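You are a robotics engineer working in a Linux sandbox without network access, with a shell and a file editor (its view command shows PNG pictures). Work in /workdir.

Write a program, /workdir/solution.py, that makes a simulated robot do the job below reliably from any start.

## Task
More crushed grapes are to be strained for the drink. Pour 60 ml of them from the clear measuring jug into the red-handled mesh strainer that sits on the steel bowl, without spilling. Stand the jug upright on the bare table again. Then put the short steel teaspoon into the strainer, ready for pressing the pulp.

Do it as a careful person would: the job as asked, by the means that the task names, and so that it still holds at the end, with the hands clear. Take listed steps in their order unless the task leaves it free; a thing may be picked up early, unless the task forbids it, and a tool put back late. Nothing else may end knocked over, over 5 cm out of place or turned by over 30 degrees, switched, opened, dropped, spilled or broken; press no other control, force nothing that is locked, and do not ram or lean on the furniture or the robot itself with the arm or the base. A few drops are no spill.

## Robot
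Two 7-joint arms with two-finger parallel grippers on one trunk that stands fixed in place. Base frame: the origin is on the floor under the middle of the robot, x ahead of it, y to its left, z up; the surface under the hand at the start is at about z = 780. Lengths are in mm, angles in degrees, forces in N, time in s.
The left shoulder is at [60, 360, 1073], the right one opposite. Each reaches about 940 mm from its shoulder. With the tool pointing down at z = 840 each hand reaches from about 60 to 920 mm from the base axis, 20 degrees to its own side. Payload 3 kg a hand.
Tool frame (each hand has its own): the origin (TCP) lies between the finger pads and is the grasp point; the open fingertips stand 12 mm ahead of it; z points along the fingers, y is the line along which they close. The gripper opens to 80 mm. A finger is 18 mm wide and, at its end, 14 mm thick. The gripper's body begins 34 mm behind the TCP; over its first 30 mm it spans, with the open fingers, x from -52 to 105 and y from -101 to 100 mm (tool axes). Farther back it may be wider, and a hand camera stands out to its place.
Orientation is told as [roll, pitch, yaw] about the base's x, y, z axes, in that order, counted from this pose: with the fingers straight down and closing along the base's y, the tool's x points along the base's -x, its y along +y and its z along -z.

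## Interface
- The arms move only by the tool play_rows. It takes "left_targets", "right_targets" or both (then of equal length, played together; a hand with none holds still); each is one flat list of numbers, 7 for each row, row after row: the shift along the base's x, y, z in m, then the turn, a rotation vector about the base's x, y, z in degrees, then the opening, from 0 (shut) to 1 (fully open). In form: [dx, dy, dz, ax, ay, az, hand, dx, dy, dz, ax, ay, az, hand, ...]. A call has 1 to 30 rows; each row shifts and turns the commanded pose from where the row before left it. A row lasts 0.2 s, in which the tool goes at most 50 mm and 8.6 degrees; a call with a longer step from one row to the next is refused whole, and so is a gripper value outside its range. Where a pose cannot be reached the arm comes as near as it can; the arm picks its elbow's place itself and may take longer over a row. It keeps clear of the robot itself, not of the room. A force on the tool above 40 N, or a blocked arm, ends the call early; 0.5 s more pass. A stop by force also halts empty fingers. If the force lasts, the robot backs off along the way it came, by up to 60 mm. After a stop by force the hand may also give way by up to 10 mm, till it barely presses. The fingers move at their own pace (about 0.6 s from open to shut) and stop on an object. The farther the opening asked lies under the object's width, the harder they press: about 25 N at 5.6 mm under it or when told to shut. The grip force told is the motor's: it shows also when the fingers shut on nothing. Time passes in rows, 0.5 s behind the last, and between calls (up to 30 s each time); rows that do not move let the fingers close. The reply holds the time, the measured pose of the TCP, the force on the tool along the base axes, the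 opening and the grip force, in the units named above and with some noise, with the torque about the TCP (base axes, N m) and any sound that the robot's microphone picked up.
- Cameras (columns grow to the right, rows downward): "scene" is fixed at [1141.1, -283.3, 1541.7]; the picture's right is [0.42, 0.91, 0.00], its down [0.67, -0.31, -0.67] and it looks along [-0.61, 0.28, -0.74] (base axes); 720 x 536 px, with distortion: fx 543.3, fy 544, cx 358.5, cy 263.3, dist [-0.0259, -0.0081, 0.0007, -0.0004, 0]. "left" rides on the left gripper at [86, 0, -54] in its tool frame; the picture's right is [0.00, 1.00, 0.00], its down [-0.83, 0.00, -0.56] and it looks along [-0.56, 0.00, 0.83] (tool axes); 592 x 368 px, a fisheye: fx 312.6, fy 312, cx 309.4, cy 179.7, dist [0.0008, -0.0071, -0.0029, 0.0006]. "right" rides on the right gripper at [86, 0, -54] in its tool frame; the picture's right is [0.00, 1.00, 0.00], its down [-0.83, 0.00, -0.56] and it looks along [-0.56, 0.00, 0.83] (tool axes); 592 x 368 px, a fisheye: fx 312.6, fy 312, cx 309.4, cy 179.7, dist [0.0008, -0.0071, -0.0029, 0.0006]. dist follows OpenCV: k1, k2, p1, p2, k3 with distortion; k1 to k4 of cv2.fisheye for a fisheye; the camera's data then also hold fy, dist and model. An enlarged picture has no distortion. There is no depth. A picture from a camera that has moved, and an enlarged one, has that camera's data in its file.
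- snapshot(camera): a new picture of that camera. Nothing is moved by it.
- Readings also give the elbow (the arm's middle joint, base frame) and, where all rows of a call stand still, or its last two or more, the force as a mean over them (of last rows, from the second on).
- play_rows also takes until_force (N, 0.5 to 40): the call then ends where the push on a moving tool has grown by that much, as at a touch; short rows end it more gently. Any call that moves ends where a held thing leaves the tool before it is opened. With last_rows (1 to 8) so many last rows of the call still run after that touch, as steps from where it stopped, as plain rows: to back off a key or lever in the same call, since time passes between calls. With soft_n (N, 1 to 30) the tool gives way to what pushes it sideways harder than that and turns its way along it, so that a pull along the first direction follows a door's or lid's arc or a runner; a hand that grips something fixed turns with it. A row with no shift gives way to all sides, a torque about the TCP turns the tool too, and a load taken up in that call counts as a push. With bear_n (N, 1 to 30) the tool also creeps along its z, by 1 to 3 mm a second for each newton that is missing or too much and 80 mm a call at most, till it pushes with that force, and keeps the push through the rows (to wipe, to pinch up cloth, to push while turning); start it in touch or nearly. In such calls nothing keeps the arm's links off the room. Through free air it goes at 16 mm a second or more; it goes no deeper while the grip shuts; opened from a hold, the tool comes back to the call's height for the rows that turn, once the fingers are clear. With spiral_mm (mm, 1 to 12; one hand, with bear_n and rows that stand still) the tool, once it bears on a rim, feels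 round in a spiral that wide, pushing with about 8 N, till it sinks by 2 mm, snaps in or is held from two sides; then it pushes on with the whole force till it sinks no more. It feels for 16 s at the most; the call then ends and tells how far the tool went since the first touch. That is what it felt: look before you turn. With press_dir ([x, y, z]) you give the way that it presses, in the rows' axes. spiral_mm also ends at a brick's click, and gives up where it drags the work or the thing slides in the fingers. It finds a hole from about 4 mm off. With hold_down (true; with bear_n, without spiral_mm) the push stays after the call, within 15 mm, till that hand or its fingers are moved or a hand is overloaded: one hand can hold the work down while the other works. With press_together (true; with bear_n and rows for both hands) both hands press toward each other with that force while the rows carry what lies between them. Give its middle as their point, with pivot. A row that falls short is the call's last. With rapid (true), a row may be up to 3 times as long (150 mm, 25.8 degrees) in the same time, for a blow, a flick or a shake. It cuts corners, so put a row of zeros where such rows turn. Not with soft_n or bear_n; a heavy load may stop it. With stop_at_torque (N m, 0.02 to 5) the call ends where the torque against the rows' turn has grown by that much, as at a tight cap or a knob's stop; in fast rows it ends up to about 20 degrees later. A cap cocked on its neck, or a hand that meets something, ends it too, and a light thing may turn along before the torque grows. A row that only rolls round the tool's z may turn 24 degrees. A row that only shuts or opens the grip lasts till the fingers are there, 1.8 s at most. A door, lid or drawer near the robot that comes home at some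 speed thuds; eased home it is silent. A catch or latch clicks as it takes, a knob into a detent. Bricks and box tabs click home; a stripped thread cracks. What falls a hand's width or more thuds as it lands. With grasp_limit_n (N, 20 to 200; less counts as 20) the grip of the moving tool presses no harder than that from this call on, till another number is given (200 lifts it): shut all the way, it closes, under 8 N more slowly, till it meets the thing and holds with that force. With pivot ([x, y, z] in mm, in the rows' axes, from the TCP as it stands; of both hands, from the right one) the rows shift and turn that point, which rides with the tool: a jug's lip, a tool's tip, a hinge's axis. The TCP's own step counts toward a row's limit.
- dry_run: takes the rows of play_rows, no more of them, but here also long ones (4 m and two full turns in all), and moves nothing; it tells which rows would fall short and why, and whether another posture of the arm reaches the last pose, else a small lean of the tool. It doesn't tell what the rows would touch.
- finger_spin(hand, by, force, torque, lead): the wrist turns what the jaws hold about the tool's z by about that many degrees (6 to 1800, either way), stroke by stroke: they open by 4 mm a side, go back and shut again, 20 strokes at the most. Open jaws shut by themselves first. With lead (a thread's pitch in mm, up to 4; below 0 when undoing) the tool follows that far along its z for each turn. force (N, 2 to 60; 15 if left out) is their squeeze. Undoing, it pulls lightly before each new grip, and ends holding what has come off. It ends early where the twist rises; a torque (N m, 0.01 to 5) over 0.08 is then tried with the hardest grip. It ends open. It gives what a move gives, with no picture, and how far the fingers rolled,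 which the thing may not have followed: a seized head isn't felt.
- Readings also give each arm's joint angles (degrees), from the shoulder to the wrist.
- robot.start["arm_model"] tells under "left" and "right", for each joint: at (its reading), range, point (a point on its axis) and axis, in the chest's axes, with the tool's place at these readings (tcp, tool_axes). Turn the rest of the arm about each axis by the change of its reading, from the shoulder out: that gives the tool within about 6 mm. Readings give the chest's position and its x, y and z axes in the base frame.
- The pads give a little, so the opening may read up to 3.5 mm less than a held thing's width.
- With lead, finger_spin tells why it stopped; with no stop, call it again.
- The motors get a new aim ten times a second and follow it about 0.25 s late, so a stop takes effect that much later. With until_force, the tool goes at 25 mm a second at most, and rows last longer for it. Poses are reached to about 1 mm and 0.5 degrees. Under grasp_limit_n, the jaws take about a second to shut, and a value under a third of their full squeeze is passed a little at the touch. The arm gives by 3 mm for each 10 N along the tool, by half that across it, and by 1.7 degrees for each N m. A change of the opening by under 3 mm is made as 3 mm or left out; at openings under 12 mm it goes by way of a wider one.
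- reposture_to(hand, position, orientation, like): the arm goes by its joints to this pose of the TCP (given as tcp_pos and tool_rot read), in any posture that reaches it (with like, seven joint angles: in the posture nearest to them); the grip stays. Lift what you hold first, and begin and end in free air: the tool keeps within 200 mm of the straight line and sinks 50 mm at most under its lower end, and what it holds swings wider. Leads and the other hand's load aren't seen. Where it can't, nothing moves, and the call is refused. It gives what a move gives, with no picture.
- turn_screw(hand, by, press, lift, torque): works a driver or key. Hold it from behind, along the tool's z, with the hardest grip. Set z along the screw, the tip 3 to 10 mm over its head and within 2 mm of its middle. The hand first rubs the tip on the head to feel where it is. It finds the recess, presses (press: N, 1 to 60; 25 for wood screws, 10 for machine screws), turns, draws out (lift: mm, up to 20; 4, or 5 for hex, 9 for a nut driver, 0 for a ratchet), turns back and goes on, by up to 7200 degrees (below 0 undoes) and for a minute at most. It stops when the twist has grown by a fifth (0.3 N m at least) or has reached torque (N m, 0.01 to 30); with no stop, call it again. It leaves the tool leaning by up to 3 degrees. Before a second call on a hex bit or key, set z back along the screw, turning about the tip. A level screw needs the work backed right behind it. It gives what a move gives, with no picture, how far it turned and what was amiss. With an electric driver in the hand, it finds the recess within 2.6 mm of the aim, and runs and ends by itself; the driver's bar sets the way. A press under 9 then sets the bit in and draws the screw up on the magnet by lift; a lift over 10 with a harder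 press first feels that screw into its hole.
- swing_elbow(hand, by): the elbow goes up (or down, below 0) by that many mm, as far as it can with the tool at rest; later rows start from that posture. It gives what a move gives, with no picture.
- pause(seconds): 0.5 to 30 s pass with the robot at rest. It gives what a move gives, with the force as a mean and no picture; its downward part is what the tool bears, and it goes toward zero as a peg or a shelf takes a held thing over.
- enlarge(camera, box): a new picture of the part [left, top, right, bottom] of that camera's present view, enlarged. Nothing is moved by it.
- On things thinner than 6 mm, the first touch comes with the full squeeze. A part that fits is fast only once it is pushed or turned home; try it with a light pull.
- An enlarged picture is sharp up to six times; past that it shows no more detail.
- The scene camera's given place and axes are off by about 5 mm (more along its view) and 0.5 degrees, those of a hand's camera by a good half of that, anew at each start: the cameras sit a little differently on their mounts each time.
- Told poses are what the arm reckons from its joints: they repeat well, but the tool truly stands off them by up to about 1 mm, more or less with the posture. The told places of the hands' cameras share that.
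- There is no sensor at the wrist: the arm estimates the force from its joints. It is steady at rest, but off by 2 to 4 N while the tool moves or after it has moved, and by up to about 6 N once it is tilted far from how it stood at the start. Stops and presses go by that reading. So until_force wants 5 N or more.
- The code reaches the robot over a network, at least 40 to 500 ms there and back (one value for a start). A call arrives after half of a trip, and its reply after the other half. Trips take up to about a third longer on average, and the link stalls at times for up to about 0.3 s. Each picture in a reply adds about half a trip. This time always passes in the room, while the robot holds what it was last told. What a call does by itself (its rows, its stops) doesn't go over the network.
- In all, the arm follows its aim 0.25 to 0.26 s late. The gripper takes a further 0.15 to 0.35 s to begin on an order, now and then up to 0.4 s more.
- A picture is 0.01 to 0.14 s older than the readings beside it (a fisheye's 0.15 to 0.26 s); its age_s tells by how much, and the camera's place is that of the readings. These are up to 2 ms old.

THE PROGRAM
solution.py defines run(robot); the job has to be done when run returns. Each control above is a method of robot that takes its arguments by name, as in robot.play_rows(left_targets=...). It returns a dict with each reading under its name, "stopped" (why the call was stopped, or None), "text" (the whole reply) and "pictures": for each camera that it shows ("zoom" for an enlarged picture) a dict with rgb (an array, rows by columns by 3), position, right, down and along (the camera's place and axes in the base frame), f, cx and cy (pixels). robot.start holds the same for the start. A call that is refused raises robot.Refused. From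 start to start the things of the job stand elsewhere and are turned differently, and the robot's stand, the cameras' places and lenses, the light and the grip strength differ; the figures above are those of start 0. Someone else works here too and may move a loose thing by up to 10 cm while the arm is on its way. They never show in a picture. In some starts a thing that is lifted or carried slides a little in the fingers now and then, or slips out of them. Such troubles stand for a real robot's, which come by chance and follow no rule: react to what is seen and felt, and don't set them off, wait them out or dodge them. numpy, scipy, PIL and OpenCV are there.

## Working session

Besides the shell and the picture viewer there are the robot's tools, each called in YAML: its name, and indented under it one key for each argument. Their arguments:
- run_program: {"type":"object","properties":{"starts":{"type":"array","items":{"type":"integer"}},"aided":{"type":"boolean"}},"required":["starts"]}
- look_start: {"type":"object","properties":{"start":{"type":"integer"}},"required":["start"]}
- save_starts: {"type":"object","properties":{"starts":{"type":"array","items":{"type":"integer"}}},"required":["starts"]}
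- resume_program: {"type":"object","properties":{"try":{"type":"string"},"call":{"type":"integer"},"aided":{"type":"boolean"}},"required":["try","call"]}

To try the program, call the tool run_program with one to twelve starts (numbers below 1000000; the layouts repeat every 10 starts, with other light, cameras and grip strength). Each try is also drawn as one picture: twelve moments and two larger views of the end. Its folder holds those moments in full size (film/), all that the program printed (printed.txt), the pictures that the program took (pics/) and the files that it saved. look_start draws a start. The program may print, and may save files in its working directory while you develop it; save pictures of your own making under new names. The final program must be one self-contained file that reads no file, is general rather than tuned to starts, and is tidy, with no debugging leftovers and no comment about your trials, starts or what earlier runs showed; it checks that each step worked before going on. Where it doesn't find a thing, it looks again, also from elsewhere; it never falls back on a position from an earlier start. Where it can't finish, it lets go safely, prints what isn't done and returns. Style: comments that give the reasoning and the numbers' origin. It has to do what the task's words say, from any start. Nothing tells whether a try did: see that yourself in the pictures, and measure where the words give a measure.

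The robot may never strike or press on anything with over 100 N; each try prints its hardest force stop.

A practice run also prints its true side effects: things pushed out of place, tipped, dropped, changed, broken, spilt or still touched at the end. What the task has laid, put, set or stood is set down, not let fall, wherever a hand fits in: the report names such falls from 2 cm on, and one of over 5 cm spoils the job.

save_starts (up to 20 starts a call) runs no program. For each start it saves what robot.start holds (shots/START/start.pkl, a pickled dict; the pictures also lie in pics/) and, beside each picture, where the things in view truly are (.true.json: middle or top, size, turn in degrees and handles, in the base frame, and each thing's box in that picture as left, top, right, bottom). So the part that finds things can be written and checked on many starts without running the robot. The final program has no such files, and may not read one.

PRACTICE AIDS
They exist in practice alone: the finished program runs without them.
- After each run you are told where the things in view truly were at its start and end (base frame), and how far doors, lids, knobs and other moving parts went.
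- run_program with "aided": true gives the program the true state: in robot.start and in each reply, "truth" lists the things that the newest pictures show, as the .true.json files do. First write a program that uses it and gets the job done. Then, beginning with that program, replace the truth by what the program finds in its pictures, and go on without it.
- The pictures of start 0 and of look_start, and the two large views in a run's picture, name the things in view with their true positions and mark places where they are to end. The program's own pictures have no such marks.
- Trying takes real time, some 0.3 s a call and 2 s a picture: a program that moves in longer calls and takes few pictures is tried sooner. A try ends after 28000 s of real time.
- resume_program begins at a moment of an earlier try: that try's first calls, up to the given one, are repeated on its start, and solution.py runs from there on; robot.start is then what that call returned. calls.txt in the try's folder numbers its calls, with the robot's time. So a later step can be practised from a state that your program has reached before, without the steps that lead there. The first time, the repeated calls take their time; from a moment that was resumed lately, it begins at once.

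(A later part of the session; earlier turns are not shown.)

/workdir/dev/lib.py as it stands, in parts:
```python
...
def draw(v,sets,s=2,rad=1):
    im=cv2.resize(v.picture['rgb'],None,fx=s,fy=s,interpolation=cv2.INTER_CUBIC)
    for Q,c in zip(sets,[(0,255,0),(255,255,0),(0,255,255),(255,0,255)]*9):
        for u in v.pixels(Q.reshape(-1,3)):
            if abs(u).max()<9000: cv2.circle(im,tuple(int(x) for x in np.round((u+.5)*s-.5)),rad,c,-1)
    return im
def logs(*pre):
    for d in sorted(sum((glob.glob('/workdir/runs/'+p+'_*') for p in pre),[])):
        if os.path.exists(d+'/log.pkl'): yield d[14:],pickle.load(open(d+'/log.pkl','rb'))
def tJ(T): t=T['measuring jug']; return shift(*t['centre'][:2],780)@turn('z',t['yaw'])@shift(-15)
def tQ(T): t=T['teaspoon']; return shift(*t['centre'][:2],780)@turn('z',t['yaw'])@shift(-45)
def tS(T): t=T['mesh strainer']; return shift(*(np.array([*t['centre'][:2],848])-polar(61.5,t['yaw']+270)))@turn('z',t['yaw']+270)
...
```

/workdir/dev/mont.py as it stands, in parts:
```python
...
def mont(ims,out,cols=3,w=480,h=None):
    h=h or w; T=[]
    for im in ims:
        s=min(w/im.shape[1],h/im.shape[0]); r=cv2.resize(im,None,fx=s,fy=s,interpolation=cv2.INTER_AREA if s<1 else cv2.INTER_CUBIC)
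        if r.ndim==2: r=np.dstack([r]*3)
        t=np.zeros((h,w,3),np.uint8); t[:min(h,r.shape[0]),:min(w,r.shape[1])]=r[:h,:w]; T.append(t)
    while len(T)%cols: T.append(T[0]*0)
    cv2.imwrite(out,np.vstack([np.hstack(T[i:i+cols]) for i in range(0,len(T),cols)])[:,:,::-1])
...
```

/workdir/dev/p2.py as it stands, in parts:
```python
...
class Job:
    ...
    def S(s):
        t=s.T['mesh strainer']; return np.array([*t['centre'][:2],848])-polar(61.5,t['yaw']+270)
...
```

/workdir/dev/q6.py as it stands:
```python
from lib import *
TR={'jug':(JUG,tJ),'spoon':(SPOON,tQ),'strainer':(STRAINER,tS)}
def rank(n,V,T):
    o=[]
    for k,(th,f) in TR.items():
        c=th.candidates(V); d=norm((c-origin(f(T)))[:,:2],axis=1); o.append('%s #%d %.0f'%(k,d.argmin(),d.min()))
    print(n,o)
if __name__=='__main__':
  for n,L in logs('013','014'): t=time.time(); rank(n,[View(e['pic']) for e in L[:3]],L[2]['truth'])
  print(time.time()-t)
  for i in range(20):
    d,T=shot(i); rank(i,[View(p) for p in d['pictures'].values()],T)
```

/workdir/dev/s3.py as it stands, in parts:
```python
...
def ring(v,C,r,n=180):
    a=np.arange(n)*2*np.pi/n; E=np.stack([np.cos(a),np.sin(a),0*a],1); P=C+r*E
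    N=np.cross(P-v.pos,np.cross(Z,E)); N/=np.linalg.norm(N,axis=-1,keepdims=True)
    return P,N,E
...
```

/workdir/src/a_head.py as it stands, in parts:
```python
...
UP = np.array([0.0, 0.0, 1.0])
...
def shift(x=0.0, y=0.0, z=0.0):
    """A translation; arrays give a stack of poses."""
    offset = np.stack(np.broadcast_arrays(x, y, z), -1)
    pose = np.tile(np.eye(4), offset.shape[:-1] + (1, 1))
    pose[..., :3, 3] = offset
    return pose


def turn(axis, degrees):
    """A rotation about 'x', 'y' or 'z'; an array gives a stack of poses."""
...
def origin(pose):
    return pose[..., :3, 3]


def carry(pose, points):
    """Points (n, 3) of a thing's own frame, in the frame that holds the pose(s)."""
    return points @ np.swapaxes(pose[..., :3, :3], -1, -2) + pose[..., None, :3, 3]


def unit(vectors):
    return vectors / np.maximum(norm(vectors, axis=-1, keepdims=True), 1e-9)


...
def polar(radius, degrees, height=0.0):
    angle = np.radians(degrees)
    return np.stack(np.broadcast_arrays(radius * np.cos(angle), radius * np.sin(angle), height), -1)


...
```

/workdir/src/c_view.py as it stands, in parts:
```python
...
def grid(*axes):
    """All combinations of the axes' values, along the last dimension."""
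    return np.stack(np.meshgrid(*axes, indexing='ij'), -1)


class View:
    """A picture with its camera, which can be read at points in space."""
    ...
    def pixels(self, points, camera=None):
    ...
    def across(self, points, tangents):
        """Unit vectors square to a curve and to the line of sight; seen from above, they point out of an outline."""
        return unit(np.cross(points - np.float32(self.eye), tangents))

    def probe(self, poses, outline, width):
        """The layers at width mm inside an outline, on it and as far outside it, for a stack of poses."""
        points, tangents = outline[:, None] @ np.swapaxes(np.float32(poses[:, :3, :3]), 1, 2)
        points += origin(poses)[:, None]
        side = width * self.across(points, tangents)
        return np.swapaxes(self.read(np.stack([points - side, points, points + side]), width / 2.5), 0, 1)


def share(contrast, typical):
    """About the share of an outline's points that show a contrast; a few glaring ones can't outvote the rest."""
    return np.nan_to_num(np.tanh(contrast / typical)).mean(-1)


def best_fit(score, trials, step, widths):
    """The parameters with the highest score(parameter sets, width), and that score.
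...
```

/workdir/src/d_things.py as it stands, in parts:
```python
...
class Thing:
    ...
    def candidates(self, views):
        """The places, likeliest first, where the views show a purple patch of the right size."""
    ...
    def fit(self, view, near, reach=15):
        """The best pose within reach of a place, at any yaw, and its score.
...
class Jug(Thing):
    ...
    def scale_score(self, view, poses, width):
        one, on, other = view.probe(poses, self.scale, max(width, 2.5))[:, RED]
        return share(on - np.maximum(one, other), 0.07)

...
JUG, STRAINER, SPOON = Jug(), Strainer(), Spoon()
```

```bash
cd /workdir/dev && cat > q9.py <<'EOF'
from q6 import *
def slide(X): return shift(X[...,0],0,X[...,1])@turn('y',X[...,2])@turn('x',X[...,3] if X.shape[-1]>3 else 0)
D=[(n,[e for e in L if e['kind']=='left' and e['tag'].startswith('jug')]) for n,L in logs('013','014')]
def test(zmin,typ,clip,dof,W):
  sc=JUG.scale[:,JUG.scale[0,:,2]>zmin]
  def score(v,P,w):
    a,m,b=v.probe(P,sc,w)[:,RED]; return share(np.maximum(m-np.maximum(a,b),clip),typ)
  E=[];S=[]
  for n,L in D:
    for e in L:
        v=View(e['pic']); P=e['pose']['left']; t=e['truth'].get('measuring jug')
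        if e['tag']=='jug hover2': J=tJ(e['truth'])
        if e['tag']=='jug shut':
            H=inv(P)@J; r=np.arange(-8,9,2)
            off,s=best_fit(lambda X,w:score(v,P@shift(*X.T)@H,w),grid(r,r,r),(2,2,2),W)
        if e['tag'] in('jug lift','jug 45','jug after','jug back'):
            x,s=best_fit(lambda X,w:score(v,P@shift(*off)@slide(X)@H,w),grid(*[np.arange(-21,22,3),np.arange(-6,43,3),np.arange(-20,21,4),0][:dof]),(3,3,4,3)[:dof],W)
            F=P@slide(x)@H; c=carry(F,np.array([[15,0,72.5]]))[0]
            E.append(np.r_[(c-t['centre'])@F[:3,:3],np.degrees(np.arccos(F[2,2]))-t['tilt']]); S.append(s)
  print(zmin,typ,clip,dof,W,'rms',np.sqrt(np.mean(np.square(E),0)).round(1),'max',np.abs(E).max(0).round(1),'score',np.min(S).round(2),np.mean(S).round(2))
for zmin in (0,60,75):
  for typ in (.07,.2):
    for dof in (3,4):
      for W in ((5,5,5,4,4,4),(6,6,6,6,6,6)): test(zmin,typ,0,dof,W)
EOF
python q9.py
```

```text
0 0.07 0 3 (5, 5, 5, 4, 4, 4) rms [1.3 1.5 2.8 0.9] max [2.5 2.6 5.4 2.2] score 0.43 0.66
0 0.07 0 3 (6, 6, 6, 6, 6, 6) rms [1.5 2.3 5.3 1.2] max [ 3.1  4.8 19.1  3. ] score 0.35 0.52
0 0.07 0 4 (5, 5, 5, 4, 4, 4) rms [1.8 1.3 2.7 1.4] max [6.6 2.9 6.  3.1] score 0.44 0.67
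0 0.07 0 4 (6, 6, 6, 6, 6, 6) rms [3.2 2.3 5.7 2.3] max [ 9.   4.7 19.   5.6] score 0.36 0.53
0 0.2 0 3 (5, 5, 5, 4, 4, 4) rms [1.5 1.3 2.5 0.9] max [2.8 2.9 5.8 2. ] score 0.27 0.43
0 0.2 0 3 (6, 6, 6, 6, 6, 6) rms [1.4 1.6 3.1 1.1] max [2.8 3.6 5.8 2.4] score 0.21 0.31
0 0.2 0 4 (5, 5, 5, 4, 4, 4) rms [1.5 1.2 2.7 0.9] max [5.7 2.9 6.2 2.5] score 0.27 0.43
0 0.2 0 4 (6, 6, 6, 6, 6, 6) rms [1.9 1.7 3.8 1.6] max [5.2 3.8 8.5 4. ] score 0.21 0.32
60 0.07 0 3 (5, 5, 5, 4, 4, 4) rms [1.5 1.1 2.6 0.9] max [3.1 2.1 5.6 2. ] score 0.55 0.76
60 0.07 0 3 (6, 6, 6, 6, 6, 6) rms [1.8 2.1 4.4 1.5] max [ 3.   5.1 12.2  4.3] score 0.44 0.61
60 0.07 0 4 (5, 5, 5, 4, 4, 4) rms [1.8 1.  3.1 1.4] max [7.2 2.4 6.9 3.3] score 0.55 0.77
60 0.07 0 4 (6, 6, 6, 6, 6, 6) rms [3.4 2.6 6.  2.5] max [10.6  6.8 14.5  5.8] score 0.46 0.63
60 0.2 0 3 (5, 5, 5, 4, 4, 4) rms [1.6 1.1 2.3 0.9] max [3.1 2.8 5.1 2. ] score 0.33 0.48
60 0.2 0 3 (6, 6, 6, 6, 6, 6) rms [1.7 1.6 3.  1.2] max [3.3 3.9 5.5 2.5] score 0.24 0.35
60 0.2 0 4 (5, 5, 5, 4, 4, 4) rms [1.6 1.1 2.7 0.9] max [6.6 2.6 5.9 3.2] score 0.33 0.49
60 0.2 0 4 (6, 6, 6, 6, 6, 6) rms [2.  1.9 4.1 1.7] max [ 6.   4.6 11.7  5.3] score 0.24 0.36
75 0.07 0 3 (5, 5, 5, 4, 4, 4) rms [1.8 1.3 3.4 1.3] max [3.2 2.6 7.3 3. ] score 0.57 0.79
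75 0.07 0 3 (6, 6, 6, 6, 6, 6) rms [2.6 2.4 5.4 2.6] max [ 5.1  7.6 14.6  5.5] score 0.45 0.63
75 0.07 0 4 (5, 5, 5, 4, 4, 4) rms [2.4 1.3 5.2 1.7] max [ 8.9  2.6 14.3  5. ] score 0.58 0.8
75 0.07 0 4 (6, 6, 6, 6, 6, 6) rms [3.3 2.5 9.2 3.6] max [11.2  8.6 15.6 10. ] score 0.46 0.65
75 0.2 0 3 (5, 5, 5, 4, 4, 4) rms [1.6 1.  2.2 0.9] max [3.  1.8 5.3 2.1] score 0.32 0.49
75 0.2 0 3 (6, 6, 6, 6, 6, 6) rms [2.1 1.6 4.3 2. ] max [3.4 4.1 9.  4.7] score 0.24 0.36
75 0.2 0 4 (5, 5, 5, 4, 4, 4) rms [1.9 1.1 4.2 1.3] max [7.6 2.9 9.8 4.2] score 0.33 0.5
75 0.2 0 4 (6, 6, 6, 6, 6, 6) rms [2.4 1.7 8.1 3. ] max [ 6.5  4.6 14.   6.5] score 0.24 0.37
```

```bash
cd /workdir && python - <<'EOF'
s=open('src/d_things.py').read()
s=s.replace("share(on - np.maximum(one, other), 0.07)","share(np.maximum(on - np.maximum(one, other), 0), 0.08)")
open('src/d_things.py','w').write(s)
EOF
cat > src/e_gauge.py <<'EOF'

class Gauge:
    """Reads how much pulp stands in the strainer, from a camera that keeps still.

    Pulp and wet mesh have much the same colour, but the mesh is grainy and the
    pulp smooth. The border between them on the far wall is measured against
    the rim in the same picture, so the camera's exact place doesn't matter.
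    """
    HEIGHTS = np.arange(-34, -6, 0.1)   # over the middle of the rim's wire
    RADII = np.interp(HEIGHTS, [-36, -25, -18, -15, -10, -4], [21, 35.5, 43.5, 46.5, 50.8, 55])
    VOLUMES = np.cumsum(np.pi * RADII ** 2 * 0.1) / 1000

    def __init__(self, view, centre):
        self.outward = polar(1, np.arange(0, 360, 0.5))
        along = unit(centre - view.eye)
        right = unit(np.cross(along, UP))
        axes = np.array([right, np.cross(right, along), 3 * along])   # distance shows least
        offset, self.score = best_fit(lambda sets, width: self._rim_score(view, centre + sets @ axes, width),
                                      grid(*[np.arange(-4, 5)] * 3), (1, 1, 1), (1.5, 1, 1, 0.6, 0.6, 0.6))
        self.centre = centre + offset @ axes

    def _sides(self, view, points, normals, width):
        """Brightness and graininess just inside and just outside a ring."""
        grey = view.read(np.stack([points - width * normals, points + width * normals]))[GREY]
        return grey, np.tanh(abs(grey - np.roll(grey, 1, -1)) / 0.08)

    def _rim_score(self, view, centres, width):
        wire = centres[:, None] + 60 * self.outward
        normals = view.across(wire[0], np.cross(UP, self.outward))
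        # The wire is 2.3 mm in radius; a collar inside it ends 3.6 mm inward and 3.8 mm down.
        inset = np.maximum(2.3, 3.6 * (normals * self.outward).sum(1) + 3.8 * normals[:, 2])
        grey, grain = self._sides(view, wire - inset[:, None] * normals, normals, width)
        far = normals[:, 2] > 0
        return share((grain[0] - grain[1])[:, far], 1) + 0.5 * share((grey[1] - grey[0])[:, ~far], 0.8)

    def profile(self, view):
        rings = self.centre + self.RADII[:, None, None] * self.outward + self.HEIGHTS[:, None, None] * UP
        _, grain = self._sides(view, rings, view.across(rings, np.cross(UP, self.outward)), 0.8)
        # Only what is seen through the mouth counts.
        through = rings + (view.eye - rings) * (self.centre - rings)[..., 2:] / (view.eye - rings)[..., 2:]
        seen = norm(through - self.centre, axis=-1) < 53
        border = np.nansum((grain[1] - grain[0]) * seen, -1) / np.maximum(seen.sum(-1), 150)
        return np.convolve(border, np.ones(9) / 9, 'same')

    def read(self, view):
        border = self.profile(view)
        return self.VOLUMES[border.argmax()], border.max()

EOF
cd dev; cat > q10.py <<'EOF'
from q6 import *
import matplotlib; matplotlib.use('Agg')
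EOF
cat > q10.py <<'EOF'
from q6 import *
ims=[]
def topr(v,S):
    F,s=STRAINER.fit(v,S); C=origin(F); out=polar(1,np.arange(0,360,.5))
    def sc(X,w):
        P=C+X[:,None,:3]*[1,1,0]+X[:,None,2:]*out+np.interp(X[:,2],Gauge.RADII,Gauge.HEIGHTS)[:,None,None]*UP
        g=v.read(np.stack([P-w*out,P+w*out]))[0]; return np.tanh((g[1]-g[0])/.3).mean(-1)
    x,s=best_fit(sc,grid(np.arange(-3,3.1,.5),np.arange(-3,3.1,.5),np.arange(42,52,.5)),(.5,.5,.5),(1,.7,.5,.5,.4)); return x[2],np.interp(x[2],Gauge.RADII,Gauge.VOLUMES)
if __name__=='__main__':
 for n,L in logs(*sys.argv[1].split(',')):
    P=[e for e in L if e['tag'].startswith('pool')]; v=View(P[0]['pic']); S=origin(tS(P[0]['truth']))
    t=time.time(); F,s=STRAINER.fit(v,S); g=Gauge(v,origin(F)); t=time.time()-t
    t1=time.time(); R=[g.read(View(e['pic'])) for e in P]; t1=(time.time()-t1)/len(P)
    print(n,(origin(F)-S).round(1),s.round(2),(g.centre-S).round(1),g.score.round(2),'%.1fs %.2fs'%(t,t1),' '.join('%.0f(%.2f)'%r for r in R[:2]+R[-4:]),'=> %.1f'%(R[-1][0]-R[0][0]),[np.round(topr(View(e['pic']),S),1) for e in L if (e['tag'],e['kind'])==('spoon left','zoom')])
    for e in (P[0],P[-1]):
        v=View(e['pic']); pr=g.profile(v); k=pr.argmax(); im=draw(v,[g.centre+g.outward[::12]*g.RADII[k]+g.HEIGHTS[k]*UP,g.centre+60*g.outward[::12]],1)
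        cv2.polylines(im,[np.c_[np.arange(len(pr))*2,120-pr*200].astype(np.int32)],False,(255,255,0)); ims.append(im)
 mont(ims[:12],'/workdir/pics/m.png',4,480,480)
EOF
python q10.py 013,014
```

```text
013_start0 [ 4.  -1.4  1.7] 0.69 [ 2.3 -2.4  2.1] 0.6 0.8s 0.03s 25(0.17) 25(0.22) 78(0.38) 82(0.34) 87(0.24) 85(0.21) => 60.3 [array([47.9, 90.3])]
014_start1 [-2.5  0.9 -0.5] 0.64 [-5.1 -1.7  1.2] 0.65 0.7s 0.03s 26(0.22) 27(0.23) 80(0.62) 82(0.59) 86(0.50) 87(0.47) => 60.9 [array([47.8, 89.2])]
014_start16 [-3.4  0.9 -3.3] 0.67 [-5.5 -0.9 -1.7] 0.77 0.7s 0.03s 26(0.23) 26(0.24) 81(0.60) 85(0.62) 87(0.64) 87(0.60) => 60.9 [array([47.9, 90.7])]
014_start2 [-1.4 -0.7 -2.7] 0.62 [-5.5 -5.2  1.6] 0.65 0.7s 0.03s 26(0.16) 27(0.18) 82(0.38) 85(0.35) 87(0.37) 87(0.35) => 61.2 [array([48. , 90.9])]
014_start3 [ 0.4 -4.3  5.7] 0.64 [-2.7 -7.   7.7] 0.64 0.7s 0.03s 26(0.17) 25(0.21) 82(0.53) 85(0.54) 87(0.29) 87(0.31) => 60.5 []
014_start5 [0.4 0.8 5.4] 0.64 [-4.1 -3.   8.7] 0.58 0.7s 0.03s 26(0.13) 25(0.17) 83(0.35) 87(0.35) 89(0.38) 89(0.37) => 63.4 [array([48.7, 97.2])]
014_start8 [-0.2  3.7  0.1] 0.66 [-2.7  1.4  1.6] 0.61 0.7s 0.03s 25(0.20) 24(0.20) 82(0.35) 84(0.37) 85(0.22) 86(0.20) => 60.6 [array([ 52. , 130.3])]
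```

View /workdir/pics/m.png

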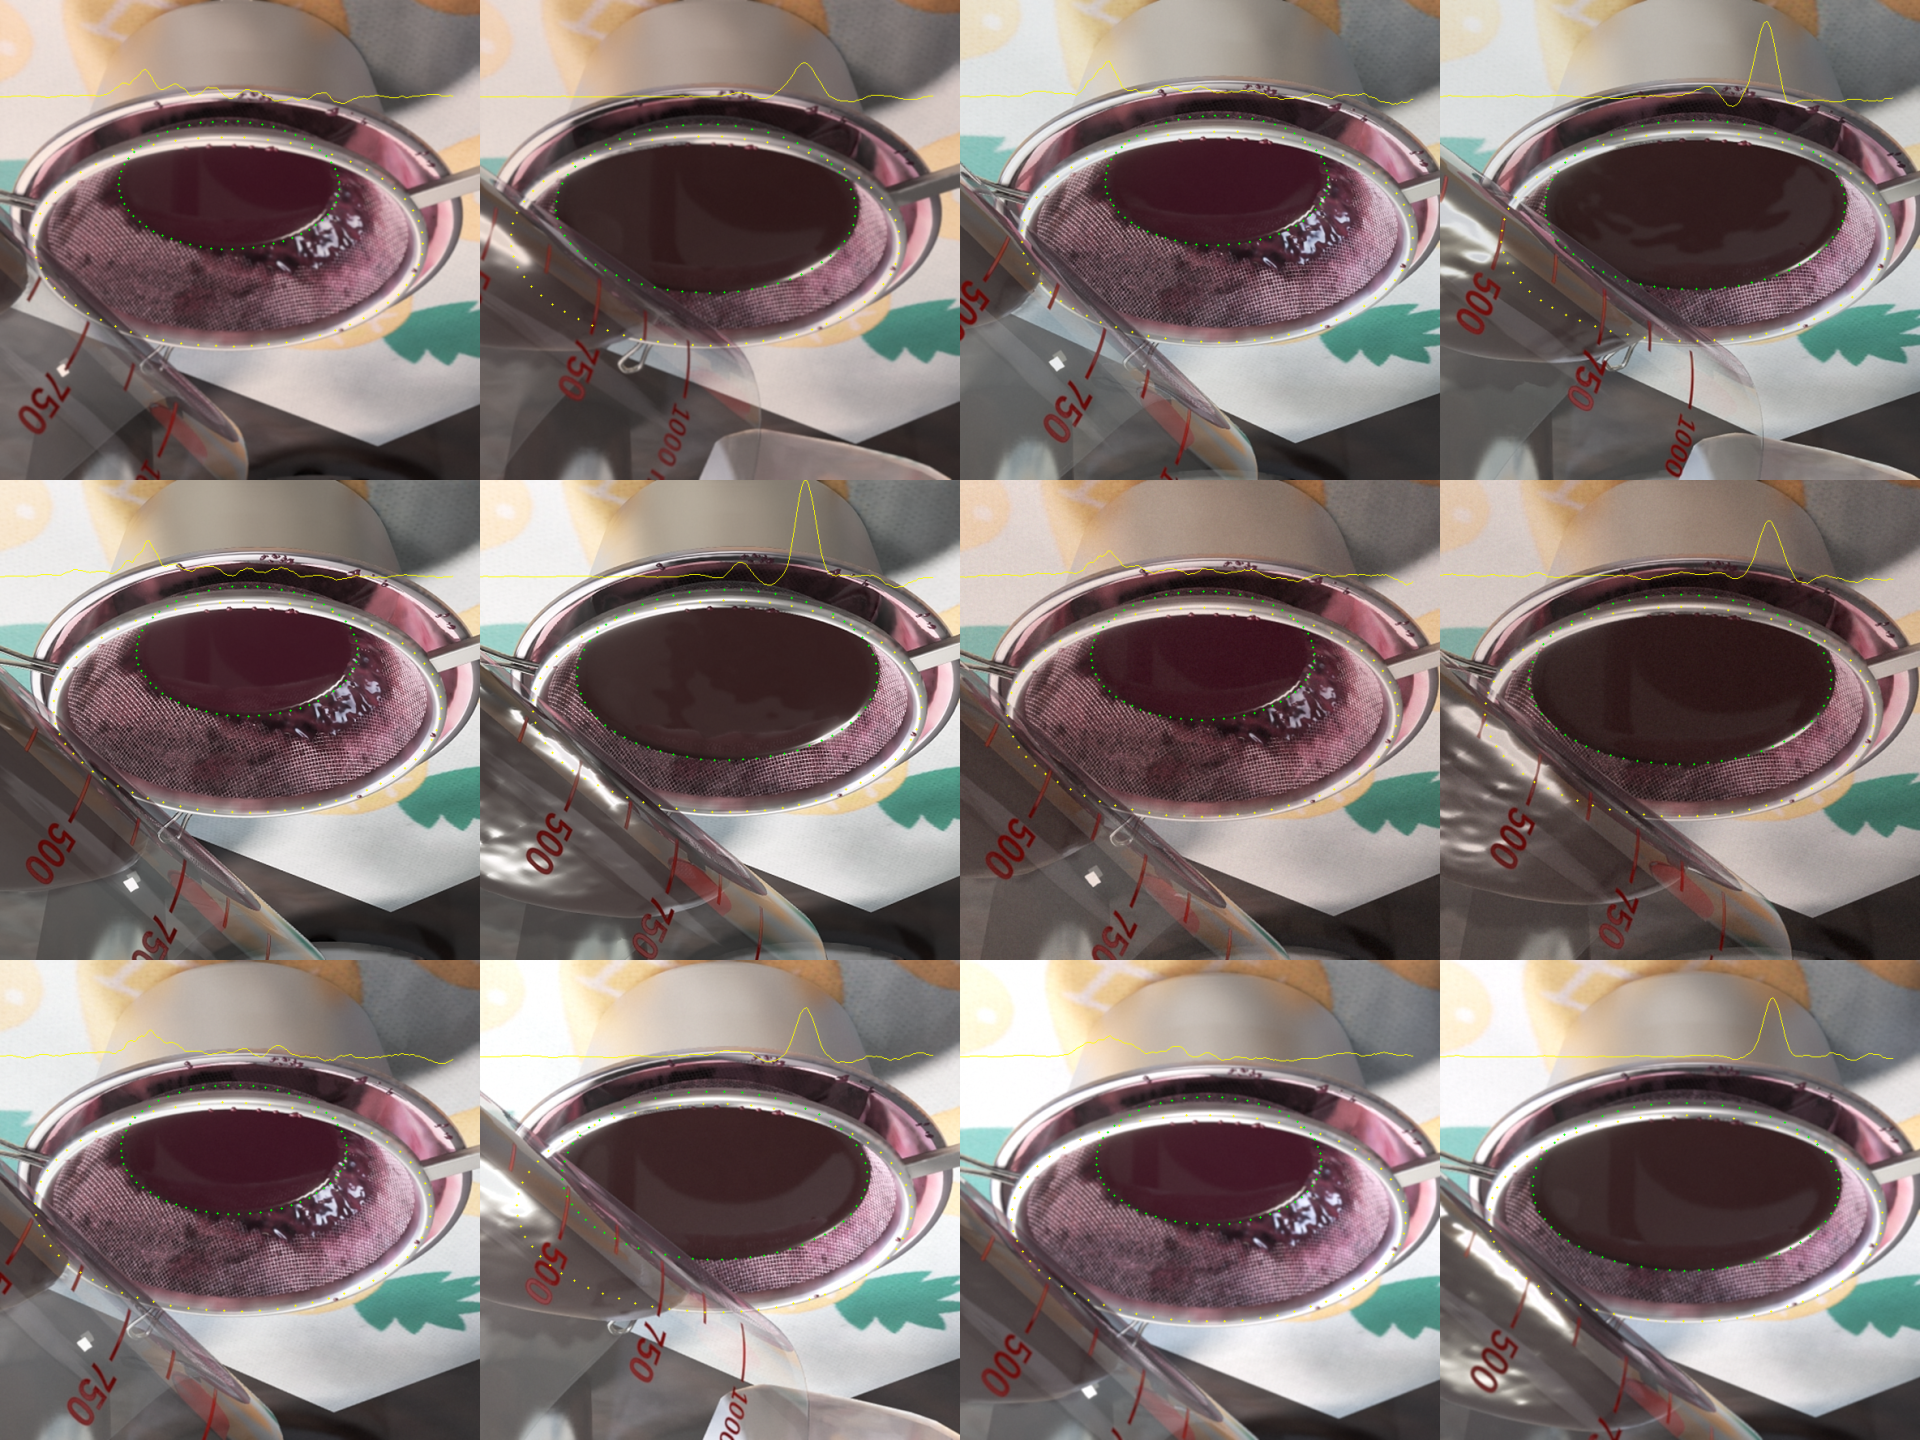

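```bash
cd /workdir/dev && cat > q11.py <<'EOF'
from q6 import *
def slide(X): return shift(X[...,0],0,X[...,1])@turn('y',X[...,2])
HND=SPOON.outline[:,SPOON.outline[0,:,0]>33]
def hs(v,P,w):
    i,_,o=v.probe(P,HND,w)[:,GREY]; return share(abs(i-o)-abs(o-np.roll(o,1,-1)),.15)
def inside(v,S):
    f=lambda X:shift(*S)@turn('z',X[...,0])@shift(60,0,3)@turn('z',X[...,1])@turn('y',-20)@shift(-X[...,2],0,-5)
    x,s=best_fit(lambda X,w:hs(v,f(X),w),grid(np.arange(0,360,2),np.arange(-30,31,3),np.arange(55,91,7)),(2,3,7),(3,3,2,1.5,1.5)); return x,s,f(x)
ims=[]
for n,L in logs('013','014'):
    print(n)
    for e in L:
        t=e['truth'].get('teaspoon')
        if (e['tag'],e['kind'])==('spoon left','zoom') or e['tag'] in('end','strainer rest') or (e['tag'],e['cam']) in (('bare2','scene'),):
            v=View(e['pic']); F,_=STRAINER.fit(v,origin(tS(e['truth']))); x,s,P=inside(v,origin(F)); print('  ',e['tag'],x.round(),s.round(2))
        if e['kind'] not in('left','right') or not e['tag'].startswith('spoon'): continue
        v=View(e['pic']); P=e['pose'][e['cam']]
        if e['tag']=='spoon hover2': J=tQ(e['truth'])
        if e['tag']=='spoon shut':
            H=inv(P)@J; r=np.arange(-8,9,2)
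            off,s=best_fit(lambda X,w:SPOON.score(v,P@shift(*X.T)@H,w),grid(r,r,r),(2,2,2),(4,3,2,2,2)); print('  off',off.round(1),s.round(2))
        if e['tag'] in('spoon lift','spoon over','spoon in'):
            x,s=best_fit(lambda X,w:SPOON.score(v,P@shift(*off)@slide(X)@H,w),grid(np.arange(-21,22,3),np.arange(-6,43,3),np.arange(-20,21,4)),(3,3,4),(4,3,2,2,2))
            F=P@slide(x)@H; c=carry(F,np.array([[45,0,5]]))[0]
            print('  ',e['tag'],x.round(1),s.round(2),'err',((c-t['centre'])@F[:3,:3]).round(1),'tilt',round(np.degrees(np.arccos(F[2,2]))),t['tilt'])
    G=grid(np.arange(250,800,3),np.arange(-400,700,3),780)[:,:,0]
    for e in L:
        if e['tag']=='bare2':
            v=View(e['pic']); d=abs(v.read(G,2)-v.read(G,6)); b=np.nan_to_num(d[0]+2*d[1],nan=1); ims.append(np.clip(b*1000,0,255).astype(np.uint8))
            print('   bare',e['cam'],b[norm(G-origin(tJ(L[2]['truth'])),axis=-1)<62].max().round(2))
mont(ims[:12],'/workdir/pics/m.png',4,460,230)
EOF
python q11.py; grep -n "scale\|619" e7.py | head
```

```text
013_start0
   strainer rest [198.  20.  98.] 0.5
   bare2 [154.  35.  62.] 0.42
  off [-3.5 -2.1  4.2] 0.61
   spoon lift [-18.   33.1  24.4] 0.62 err [  8.8   0.1 -21.9] tilt 24 4
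   spoon over [-18.2  21.6  10.3] 0.6 err [  4.7  -0.3 -18.1] tilt 5 19
   spoon in [-14.5  28.1  25.3] 0.59 err [  2.5   0.8 -17.8] tilt 10 20
   spoon left [189.   0.  60.] 0.69
   end [186.   7.  56.] 0.61
   bare right 0.07
   bare scene 0.38
014_start1
   strainer rest [258.  -4.  68.] 0.43
   bare2 [21. -1. 56.] 0.33
  off [-9.3 -1.3  4.4] 0.66
   spoon lift [-7.9 26.2 20.4] 0.71 err [  3.3   1.  -17.3] tilt 20 2
   spoon over [-7.8 29.6 15.8] 0.56 err [  2.5   1.2 -23.9] tilt 1 17
   spoon in [-2.  24.6 20.2] 0.73 err [ -3.4   0.3 -15.8] tilt 5 17
   spoon left [193.  -2.  73.] 0.85
   end [193.  -1.  74.] 0.54
   bare right 0.05
   bare scene 0.09
014_start16
   strainer rest [274. -15.  74.] 0.28
   bare2 [342. -34.  59.] 0.36
  off [-5.9 -2.8  4.2] 0.67
   spoon lift [-6.7 22.4 18.4] 0.67 err [  1.2  -0.4 -14.7] tilt 18 3
   spoon over [-15.2  31.1  23.4] 0.5 err [ 10.1  -0.3 -21. ] tilt 9 17
   spoon in [-6.5 27.4 20.8] 0.67 err [  1.1   0.4 -19.4] tilt 6 17
   spoon left [202.  -2.  69.] 0.83
   end [211.  -5.  71.] 0.61
   bare right 0.35
   bare scene 0.06
014_start2
   strainer rest [273. -19.  71.] 0.45
   bare2 [221.  25.  65.] 0.16
  off [-0.5  0.   6.8] 0.62
   spoon lift [-3.   8.9 -3.2] 0.59 err [ -1.6  -0.3 -10.1] tilt 3 2
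   spoon over [-21.4  43.4  19.2] 0.52 err [  3.9   0.  -37. ] tilt 5 18
   spoon in [-19.3  35.5  28.2] 0.61 err [  6.1   0.2 -25. ] tilt 13 19
   spoon left [196.  -2.  67.] 0.81
   end [194.  -1.  66.] 0.67
   bare right 0.2
   bare scene 0.48
014_start3
   strainer rest [271. -16.  70.] 0.51
   bare2 [272.  20.  64.] 0.36
  off [-1.3 -2.7  7.9] 0.64
   spoon lift [-7.  20.5 19.1] 0.64 err [  2.2  -0.1 -12. ] tilt 19 4
   bare right 0.05
   bare scene 0.09
014_start5
   strainer rest [252.  26.  61.] 0.48
   bare2 [288.   0.  76.] 0.51
  off [-5.9  0.2  2.9] 0.62
   spoon lift [-7.3 21.7 21.8] 0.61 err [  2.1   0.  -12.4] tilt 22 3
   spoon over [-12.   20.7  28.2] 0.46 err [ 6.4  0.5 -8.5] tilt 14 17
   spoon in [-1.8 18.1 20. ] 0.69 err [ -4.3   0.8 -10.3] tilt 5 18
   spoon left [195.  -2.  69.] 0.85
   end [194.   7.  67.] 0.5
   bare right 0.24
   bare scene 0.37
014_start8
   strainer rest [260.  18.  73.] 0.33
   bare2 [163. -32.  90.] 0.24
  off [-5.2 -0.5  3.5] 0.61
   spoon lift [-6.8 18.1 16.7] 0.71 err [  1.2   0.3 -10.9] tilt 17 2
   spoon over [-15.   24.7  22.8] 0.48 err [  9.7   1.  -15.7] tilt 8 17
   spoon in [-4.3 19.9 23.5] 0.64 err [ -2.    0.6 -10.7] tilt 9 18
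   spoon left [202.  -2.  69.] 0.77
   end [199.   5.  66.] 0.62
   bare right 0.27
   bare scene 0.08
```

View /workdir/pics/m.png

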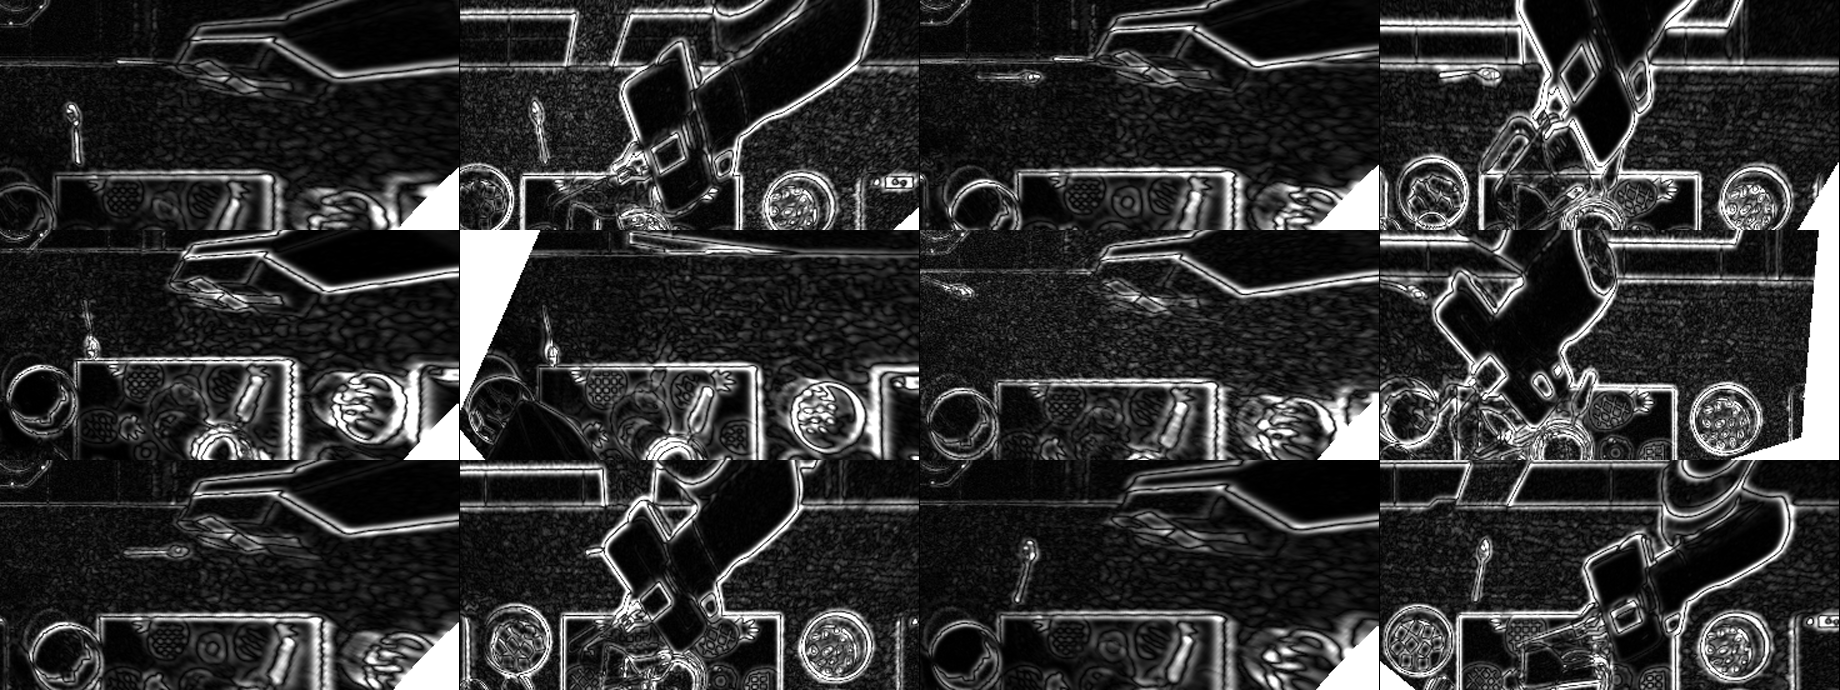

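```bash
cd /workdir/dev && cat > q11.py <<'EOF'
from q6 import *
for n,L in logs('013','014'):
    o=[]
    for e in L:
        t=e['truth'].get('teaspoon')
        if e['kind'] not in('left','right') or not e['tag'].startswith('spoon'): continue
        v=View(e['pic']); P=e['pose'][e['cam']]
        if e['tag']=='spoon hover2': J=tQ(e['truth'])
        if e['tag']=='spoon shut': H=inv(P)@J
        if e['tag'] in('spoon shut','spoon lift','spoon over','spoon in'):
            x,s=best_fit(lambda X,w:SPOON.score(v,P@H@shift(*X.T),w),grid(np.arange(-30,31,2),np.arange(-6,7,2),np.arange(-12,7,3)),(2,2,3),(4,3,2,2,2))
            true=carry(inv(P@H),np.array([t['centre']]))[0]-[45,0,5]
            o.append('%s %s %.2f (true %.0f)'%(e['tag'][6:],x.round().astype(int).tolist(),s,true[0]))
    print(n,*o,sep=' | ')
    V=[View(e['pic']) for e in L[:3]]
    for k,(th,f) in TR.items():
        print('     ',k,[[round(float(th.fit(v,c,15)[1]),2) for v in V] for c in th.candidates(V)[:4]])
EOF
python q11.py | sed 's/, /,/g'
```

```text
013_start0 | shut [2,-2,-6] 0.61 (true 0) | lift [2,-2,-11] 0.61 (true 4) | over [12,-3,-17] 0.56 (true 7) | in [4,-2,-10] 0.58 (true 7)
      jug [[0.3,0.32,0.25],[0.1,0.09,0.17],[0.12,0.09,0.19],[0.13,0.14,0.12]]
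      spoon [[0.3,0.49,0.81],[0.33,0.43,0.47],[0.47,0.21,0.28],[0.07,0.06,0.12]]
      strainer [[0.34,0.6,0.56],[0.15,0.07,0.05],[0.12,0.15,0.09],[0.18,0.06,0.18]]
014_start1 | shut [7,-1,-7] 0.66 (true -0) | lift [6,-2,-12] 0.59 (true -1) | over [5,-2,-20] 0.45 (true -1) | in [2,-1,-3] 0.65 (true -0)
      jug [[0.5,0.19,0.22],[0.09,0.09,0.16],[0.1,0.1,0.08],[0.12,0.11,0.09]]
      spoon [[0.65,0.75,0.79],[0.12,0.41,0.32],[0.13,0.16,0.2],[0.32,0.22,0.31]]
      strainer [[0.28,0.57,0.71],[0.22,0.07,0.06],[0.11,0.03,0.19],[0.07,0.14,0.09]]
014_start16 | shut [7,-2,-10] 0.67 (true 0) | lift [6,-2,-9] 0.61 (true 0) | over [9,-3,-13] 0.41 (true 0) | in [-1,-2,-9] 0.60 (true 0)
      jug [[0.46,0.5,0.38],[0.09,0.11,0.09],[0.13,0.09,0.13],[0.03,0.07,0.06]]
      spoon [[0.59,0.67,0.61],[0.11,0.41,0.46],[0.03,0.14,0.56],[0.26,0.28,0.43]]
      strainer [[0.45,0.58,0.62],[0.12,0.17,0.05],[0.2,0.05,0.18],[0.16,0.11,0.05]]
014_start2 | shut [-2,1,-16] 0.65 (true 0) | lift [-11,-7,-16] 0.37 (true -0) | over [2,-7,3] 0.33 (true 3) | in [-2,0,-12] 0.57 (true 3)
      jug [[0.47,0.39,0.39],[0.12,0.15,0.22],[0.11,0.14,0.08],[0.07,0.14,0.11]]
      spoon [[0.72,0.79,0.62],[0.33,0.28,0.38],[0.3,0.39,0.35],[0.27,0.15,0.24]]
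      strainer [[0.45,0.67,0.7],[0.12,0.1,0.18],[0.12,0.18,0.11],[0.12,0.03,0.17]]
014_start3 | shut [-2,-3,-7] 0.65 (true -0) | lift [-2,-2,-3] 0.56 (true -1)
      jug [[0.65,0.1,0.27],[0.13,0.1,0.16],[0.12,0.08,0.12],[0.12,0.09,0.13]]
      spoon [[0.67,0.73,0.68],[0.26,0.31,0.36],[0.41,0.42,0.25],[0.29,0.38,0.27]]
      strainer [[0.44,0.5,0.73],[0.14,0.08,0.05],[0.25,0.05,0.18],[0.1,0.18,0.09]]
014_start5 | shut [4,0,-5] 0.62 (true 0) | lift [-1,0,-13] 0.52 (true -0) | over [6,2,-9] 0.42 (true 0) | in [-2,0,-2] 0.57 (true 1)
      jug [[0.4,0.24,0.37],[0.09,0.12,0.15],[0.07,0.13,0.12],[0.07,0.11,0.11]]
      spoon [[0.63,0.59,0.79],[0.26,0.3,0.46],[0.19,0.15,0.29],[0.27,0.41,0.3]]
      strainer [[0.45,0.59,0.73],[0.15,0.08,0.19],[0.12,0.05,0.18],[0.12,0.17,0.1]]
014_start8 | shut [4,0,-5] 0.61 (true 0) | lift [4,-1,-5] 0.64 (true -0) | over [4,0,-5] 0.44 (true 0) | in [-1,0,-2] 0.59 (true 1)
      jug [[0.4,0.12,0.55],[0.16,0.15,0.12],[0.12,0.09,0.06],[0.07,0.14,0.1]]
      spoon [[0.7,0.7,0.76],[0.08,0.36,0.16],[0.28,0.33,0.44],[0.21,0.16,0.28]]
      strainer [[0.51,0.52,0.78],[0.2,0.09,0.18],[0.21,0.1,0.29],[0.1,0.22,0.1]]
```

```bash
cd /workdir/dev && cat e7.py | head -50; grep -n "def weigh" -A16 base.py e*.py | head -40
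```

```text
def run(robot):
    b=Bot(robot); H='left'; O='right'
    S=np.array([802,51,850.]); P=np.array([462,-296,786.])
    G=rim_grasp2(-33.75,130,1,30)
    SC=S+[730-802,670-51,0]
    az=80; d=Rz(az)[:,0]
    lip=S-d*5
    def pose(t):
        J=pour_pose([lip[0],lip[1],0],az,t)
        low=comp(J,(np.array([-51,0,0]),np.eye(3)))[0][2]
        z=max(S[2]+40, S[2]+25-low-max(0,t-40)*1.2)
        return comp(pour_pose([lip[0],lip[1],z],az,t),G)
    b.move(O,*view_pose(S+[0,0,-10],330,35,32))
    pic=b.snap(O,'w'); sc=b.snap('scene','w')
    def look(tag):
        b.zoom_at(O,pic,S+[0,0,-5],80,tag); b.zoom_at('scene',sc,S+[0,0,-5],75,'t')
    b.play(H,[pose(t) for t in np.arange(80,90.1,1)]); look('90')
    for t in np.arange(91,97.1,1):
        b.play(H,[pose(t-.5),pose(t)]); look(str(t))
        for k in range(3):
            b.play(H,[pose(t)]*(1+3*k)); look(str(t))
    b.play(H,[pose(t) for t in np.arange(t-3,59,-3)]); look('back')
    for k in range(3):
        b.last=robot.pause(seconds=30); look('wait')
    b.play(H,[pose(t) for t in np.arange(57,29,-3)])
    b.move(O,[450,-300,1100],DOWN)
    q,Q=comp((np.array([SC[0]+20,SC[1],799.]),Rz(-80)),G)
    b.move(H,q+[0,0,90],Q,mm=20); b.snap(H,'w'); show(b,H); b.move(H,q+[0,0,30],Q,mm=20); b.move(H,q+[0,0,-5],Q,mm=2,until_force=6)
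    b.grip(H,0.35,10); b.move(H,q+[0,0,70]); b.move(H,[SC[0]-90,SC[1],1020],DOWN); pic=b.snap(H,'w'); b.zoom_at(H,pic,[SC[0]-80,SC[1],800],60,'weight')
    b.move(H,[500,400,1150],DOWN)
    for a,e in [(-20,65),(-70,40)]:
        b.move(H,*view_pose(S,280,a,e)); b.grip(H,1,2); pic=b.snap(H,'w'); b.zoom_at(H,pic,S,85,'str')
    b.move(H,[500,400,1150],DOWN)
    for a,e in [(0,88),(86,88),(86,45),(86,20)]:
        b.move(O,*view_pose(P,230,a,e)); b.grip(O,1,2); pic=b.snap(O,'w'); b.zoom_at(O,pic,P,82,'spoon')
    b.save()
```

```bash
cd /workdir/dev && cat > q12.py <<'EOF'
from q6 import *
ims=[]
s=np.arange(-40,130,.25); G=np.stack(np.broadcast_arrays(s[None],np.arange(-20,20,.25)[:,None],np.interp(s,SPOON.SHAPE[:,0],SPOON.SHAPE[:,2])[None]),-1)
for n,L in logs('013','014'):
    for e in L:
        if (e['tag'],e['kind'])==('spoon hover1','zoom') or e['tag'] in('spoon hover2','spoon shut'):
            v=View(e['pic']); J=tQ(e['truth'])
            if e['kind']=='zoom': F,sc=SPOON.fit(v,origin(J))
            uv=v.pixels(carry(F,G.reshape(-1,3)).reshape(G.shape)); im=cv2.remap(v.picture['rgb'],uv,None,cv2.INTER_CUBIC)
            for q in SPOON.outline[0]: im[int((q[1]+20)*4),int((q[0]+40)*4)]=(0,255,0)
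            ims.append(im)
mont(ims,'/workdir/pics/m.png',3,660,160)
EOF
python q12.py
```

```text
(no output)
```

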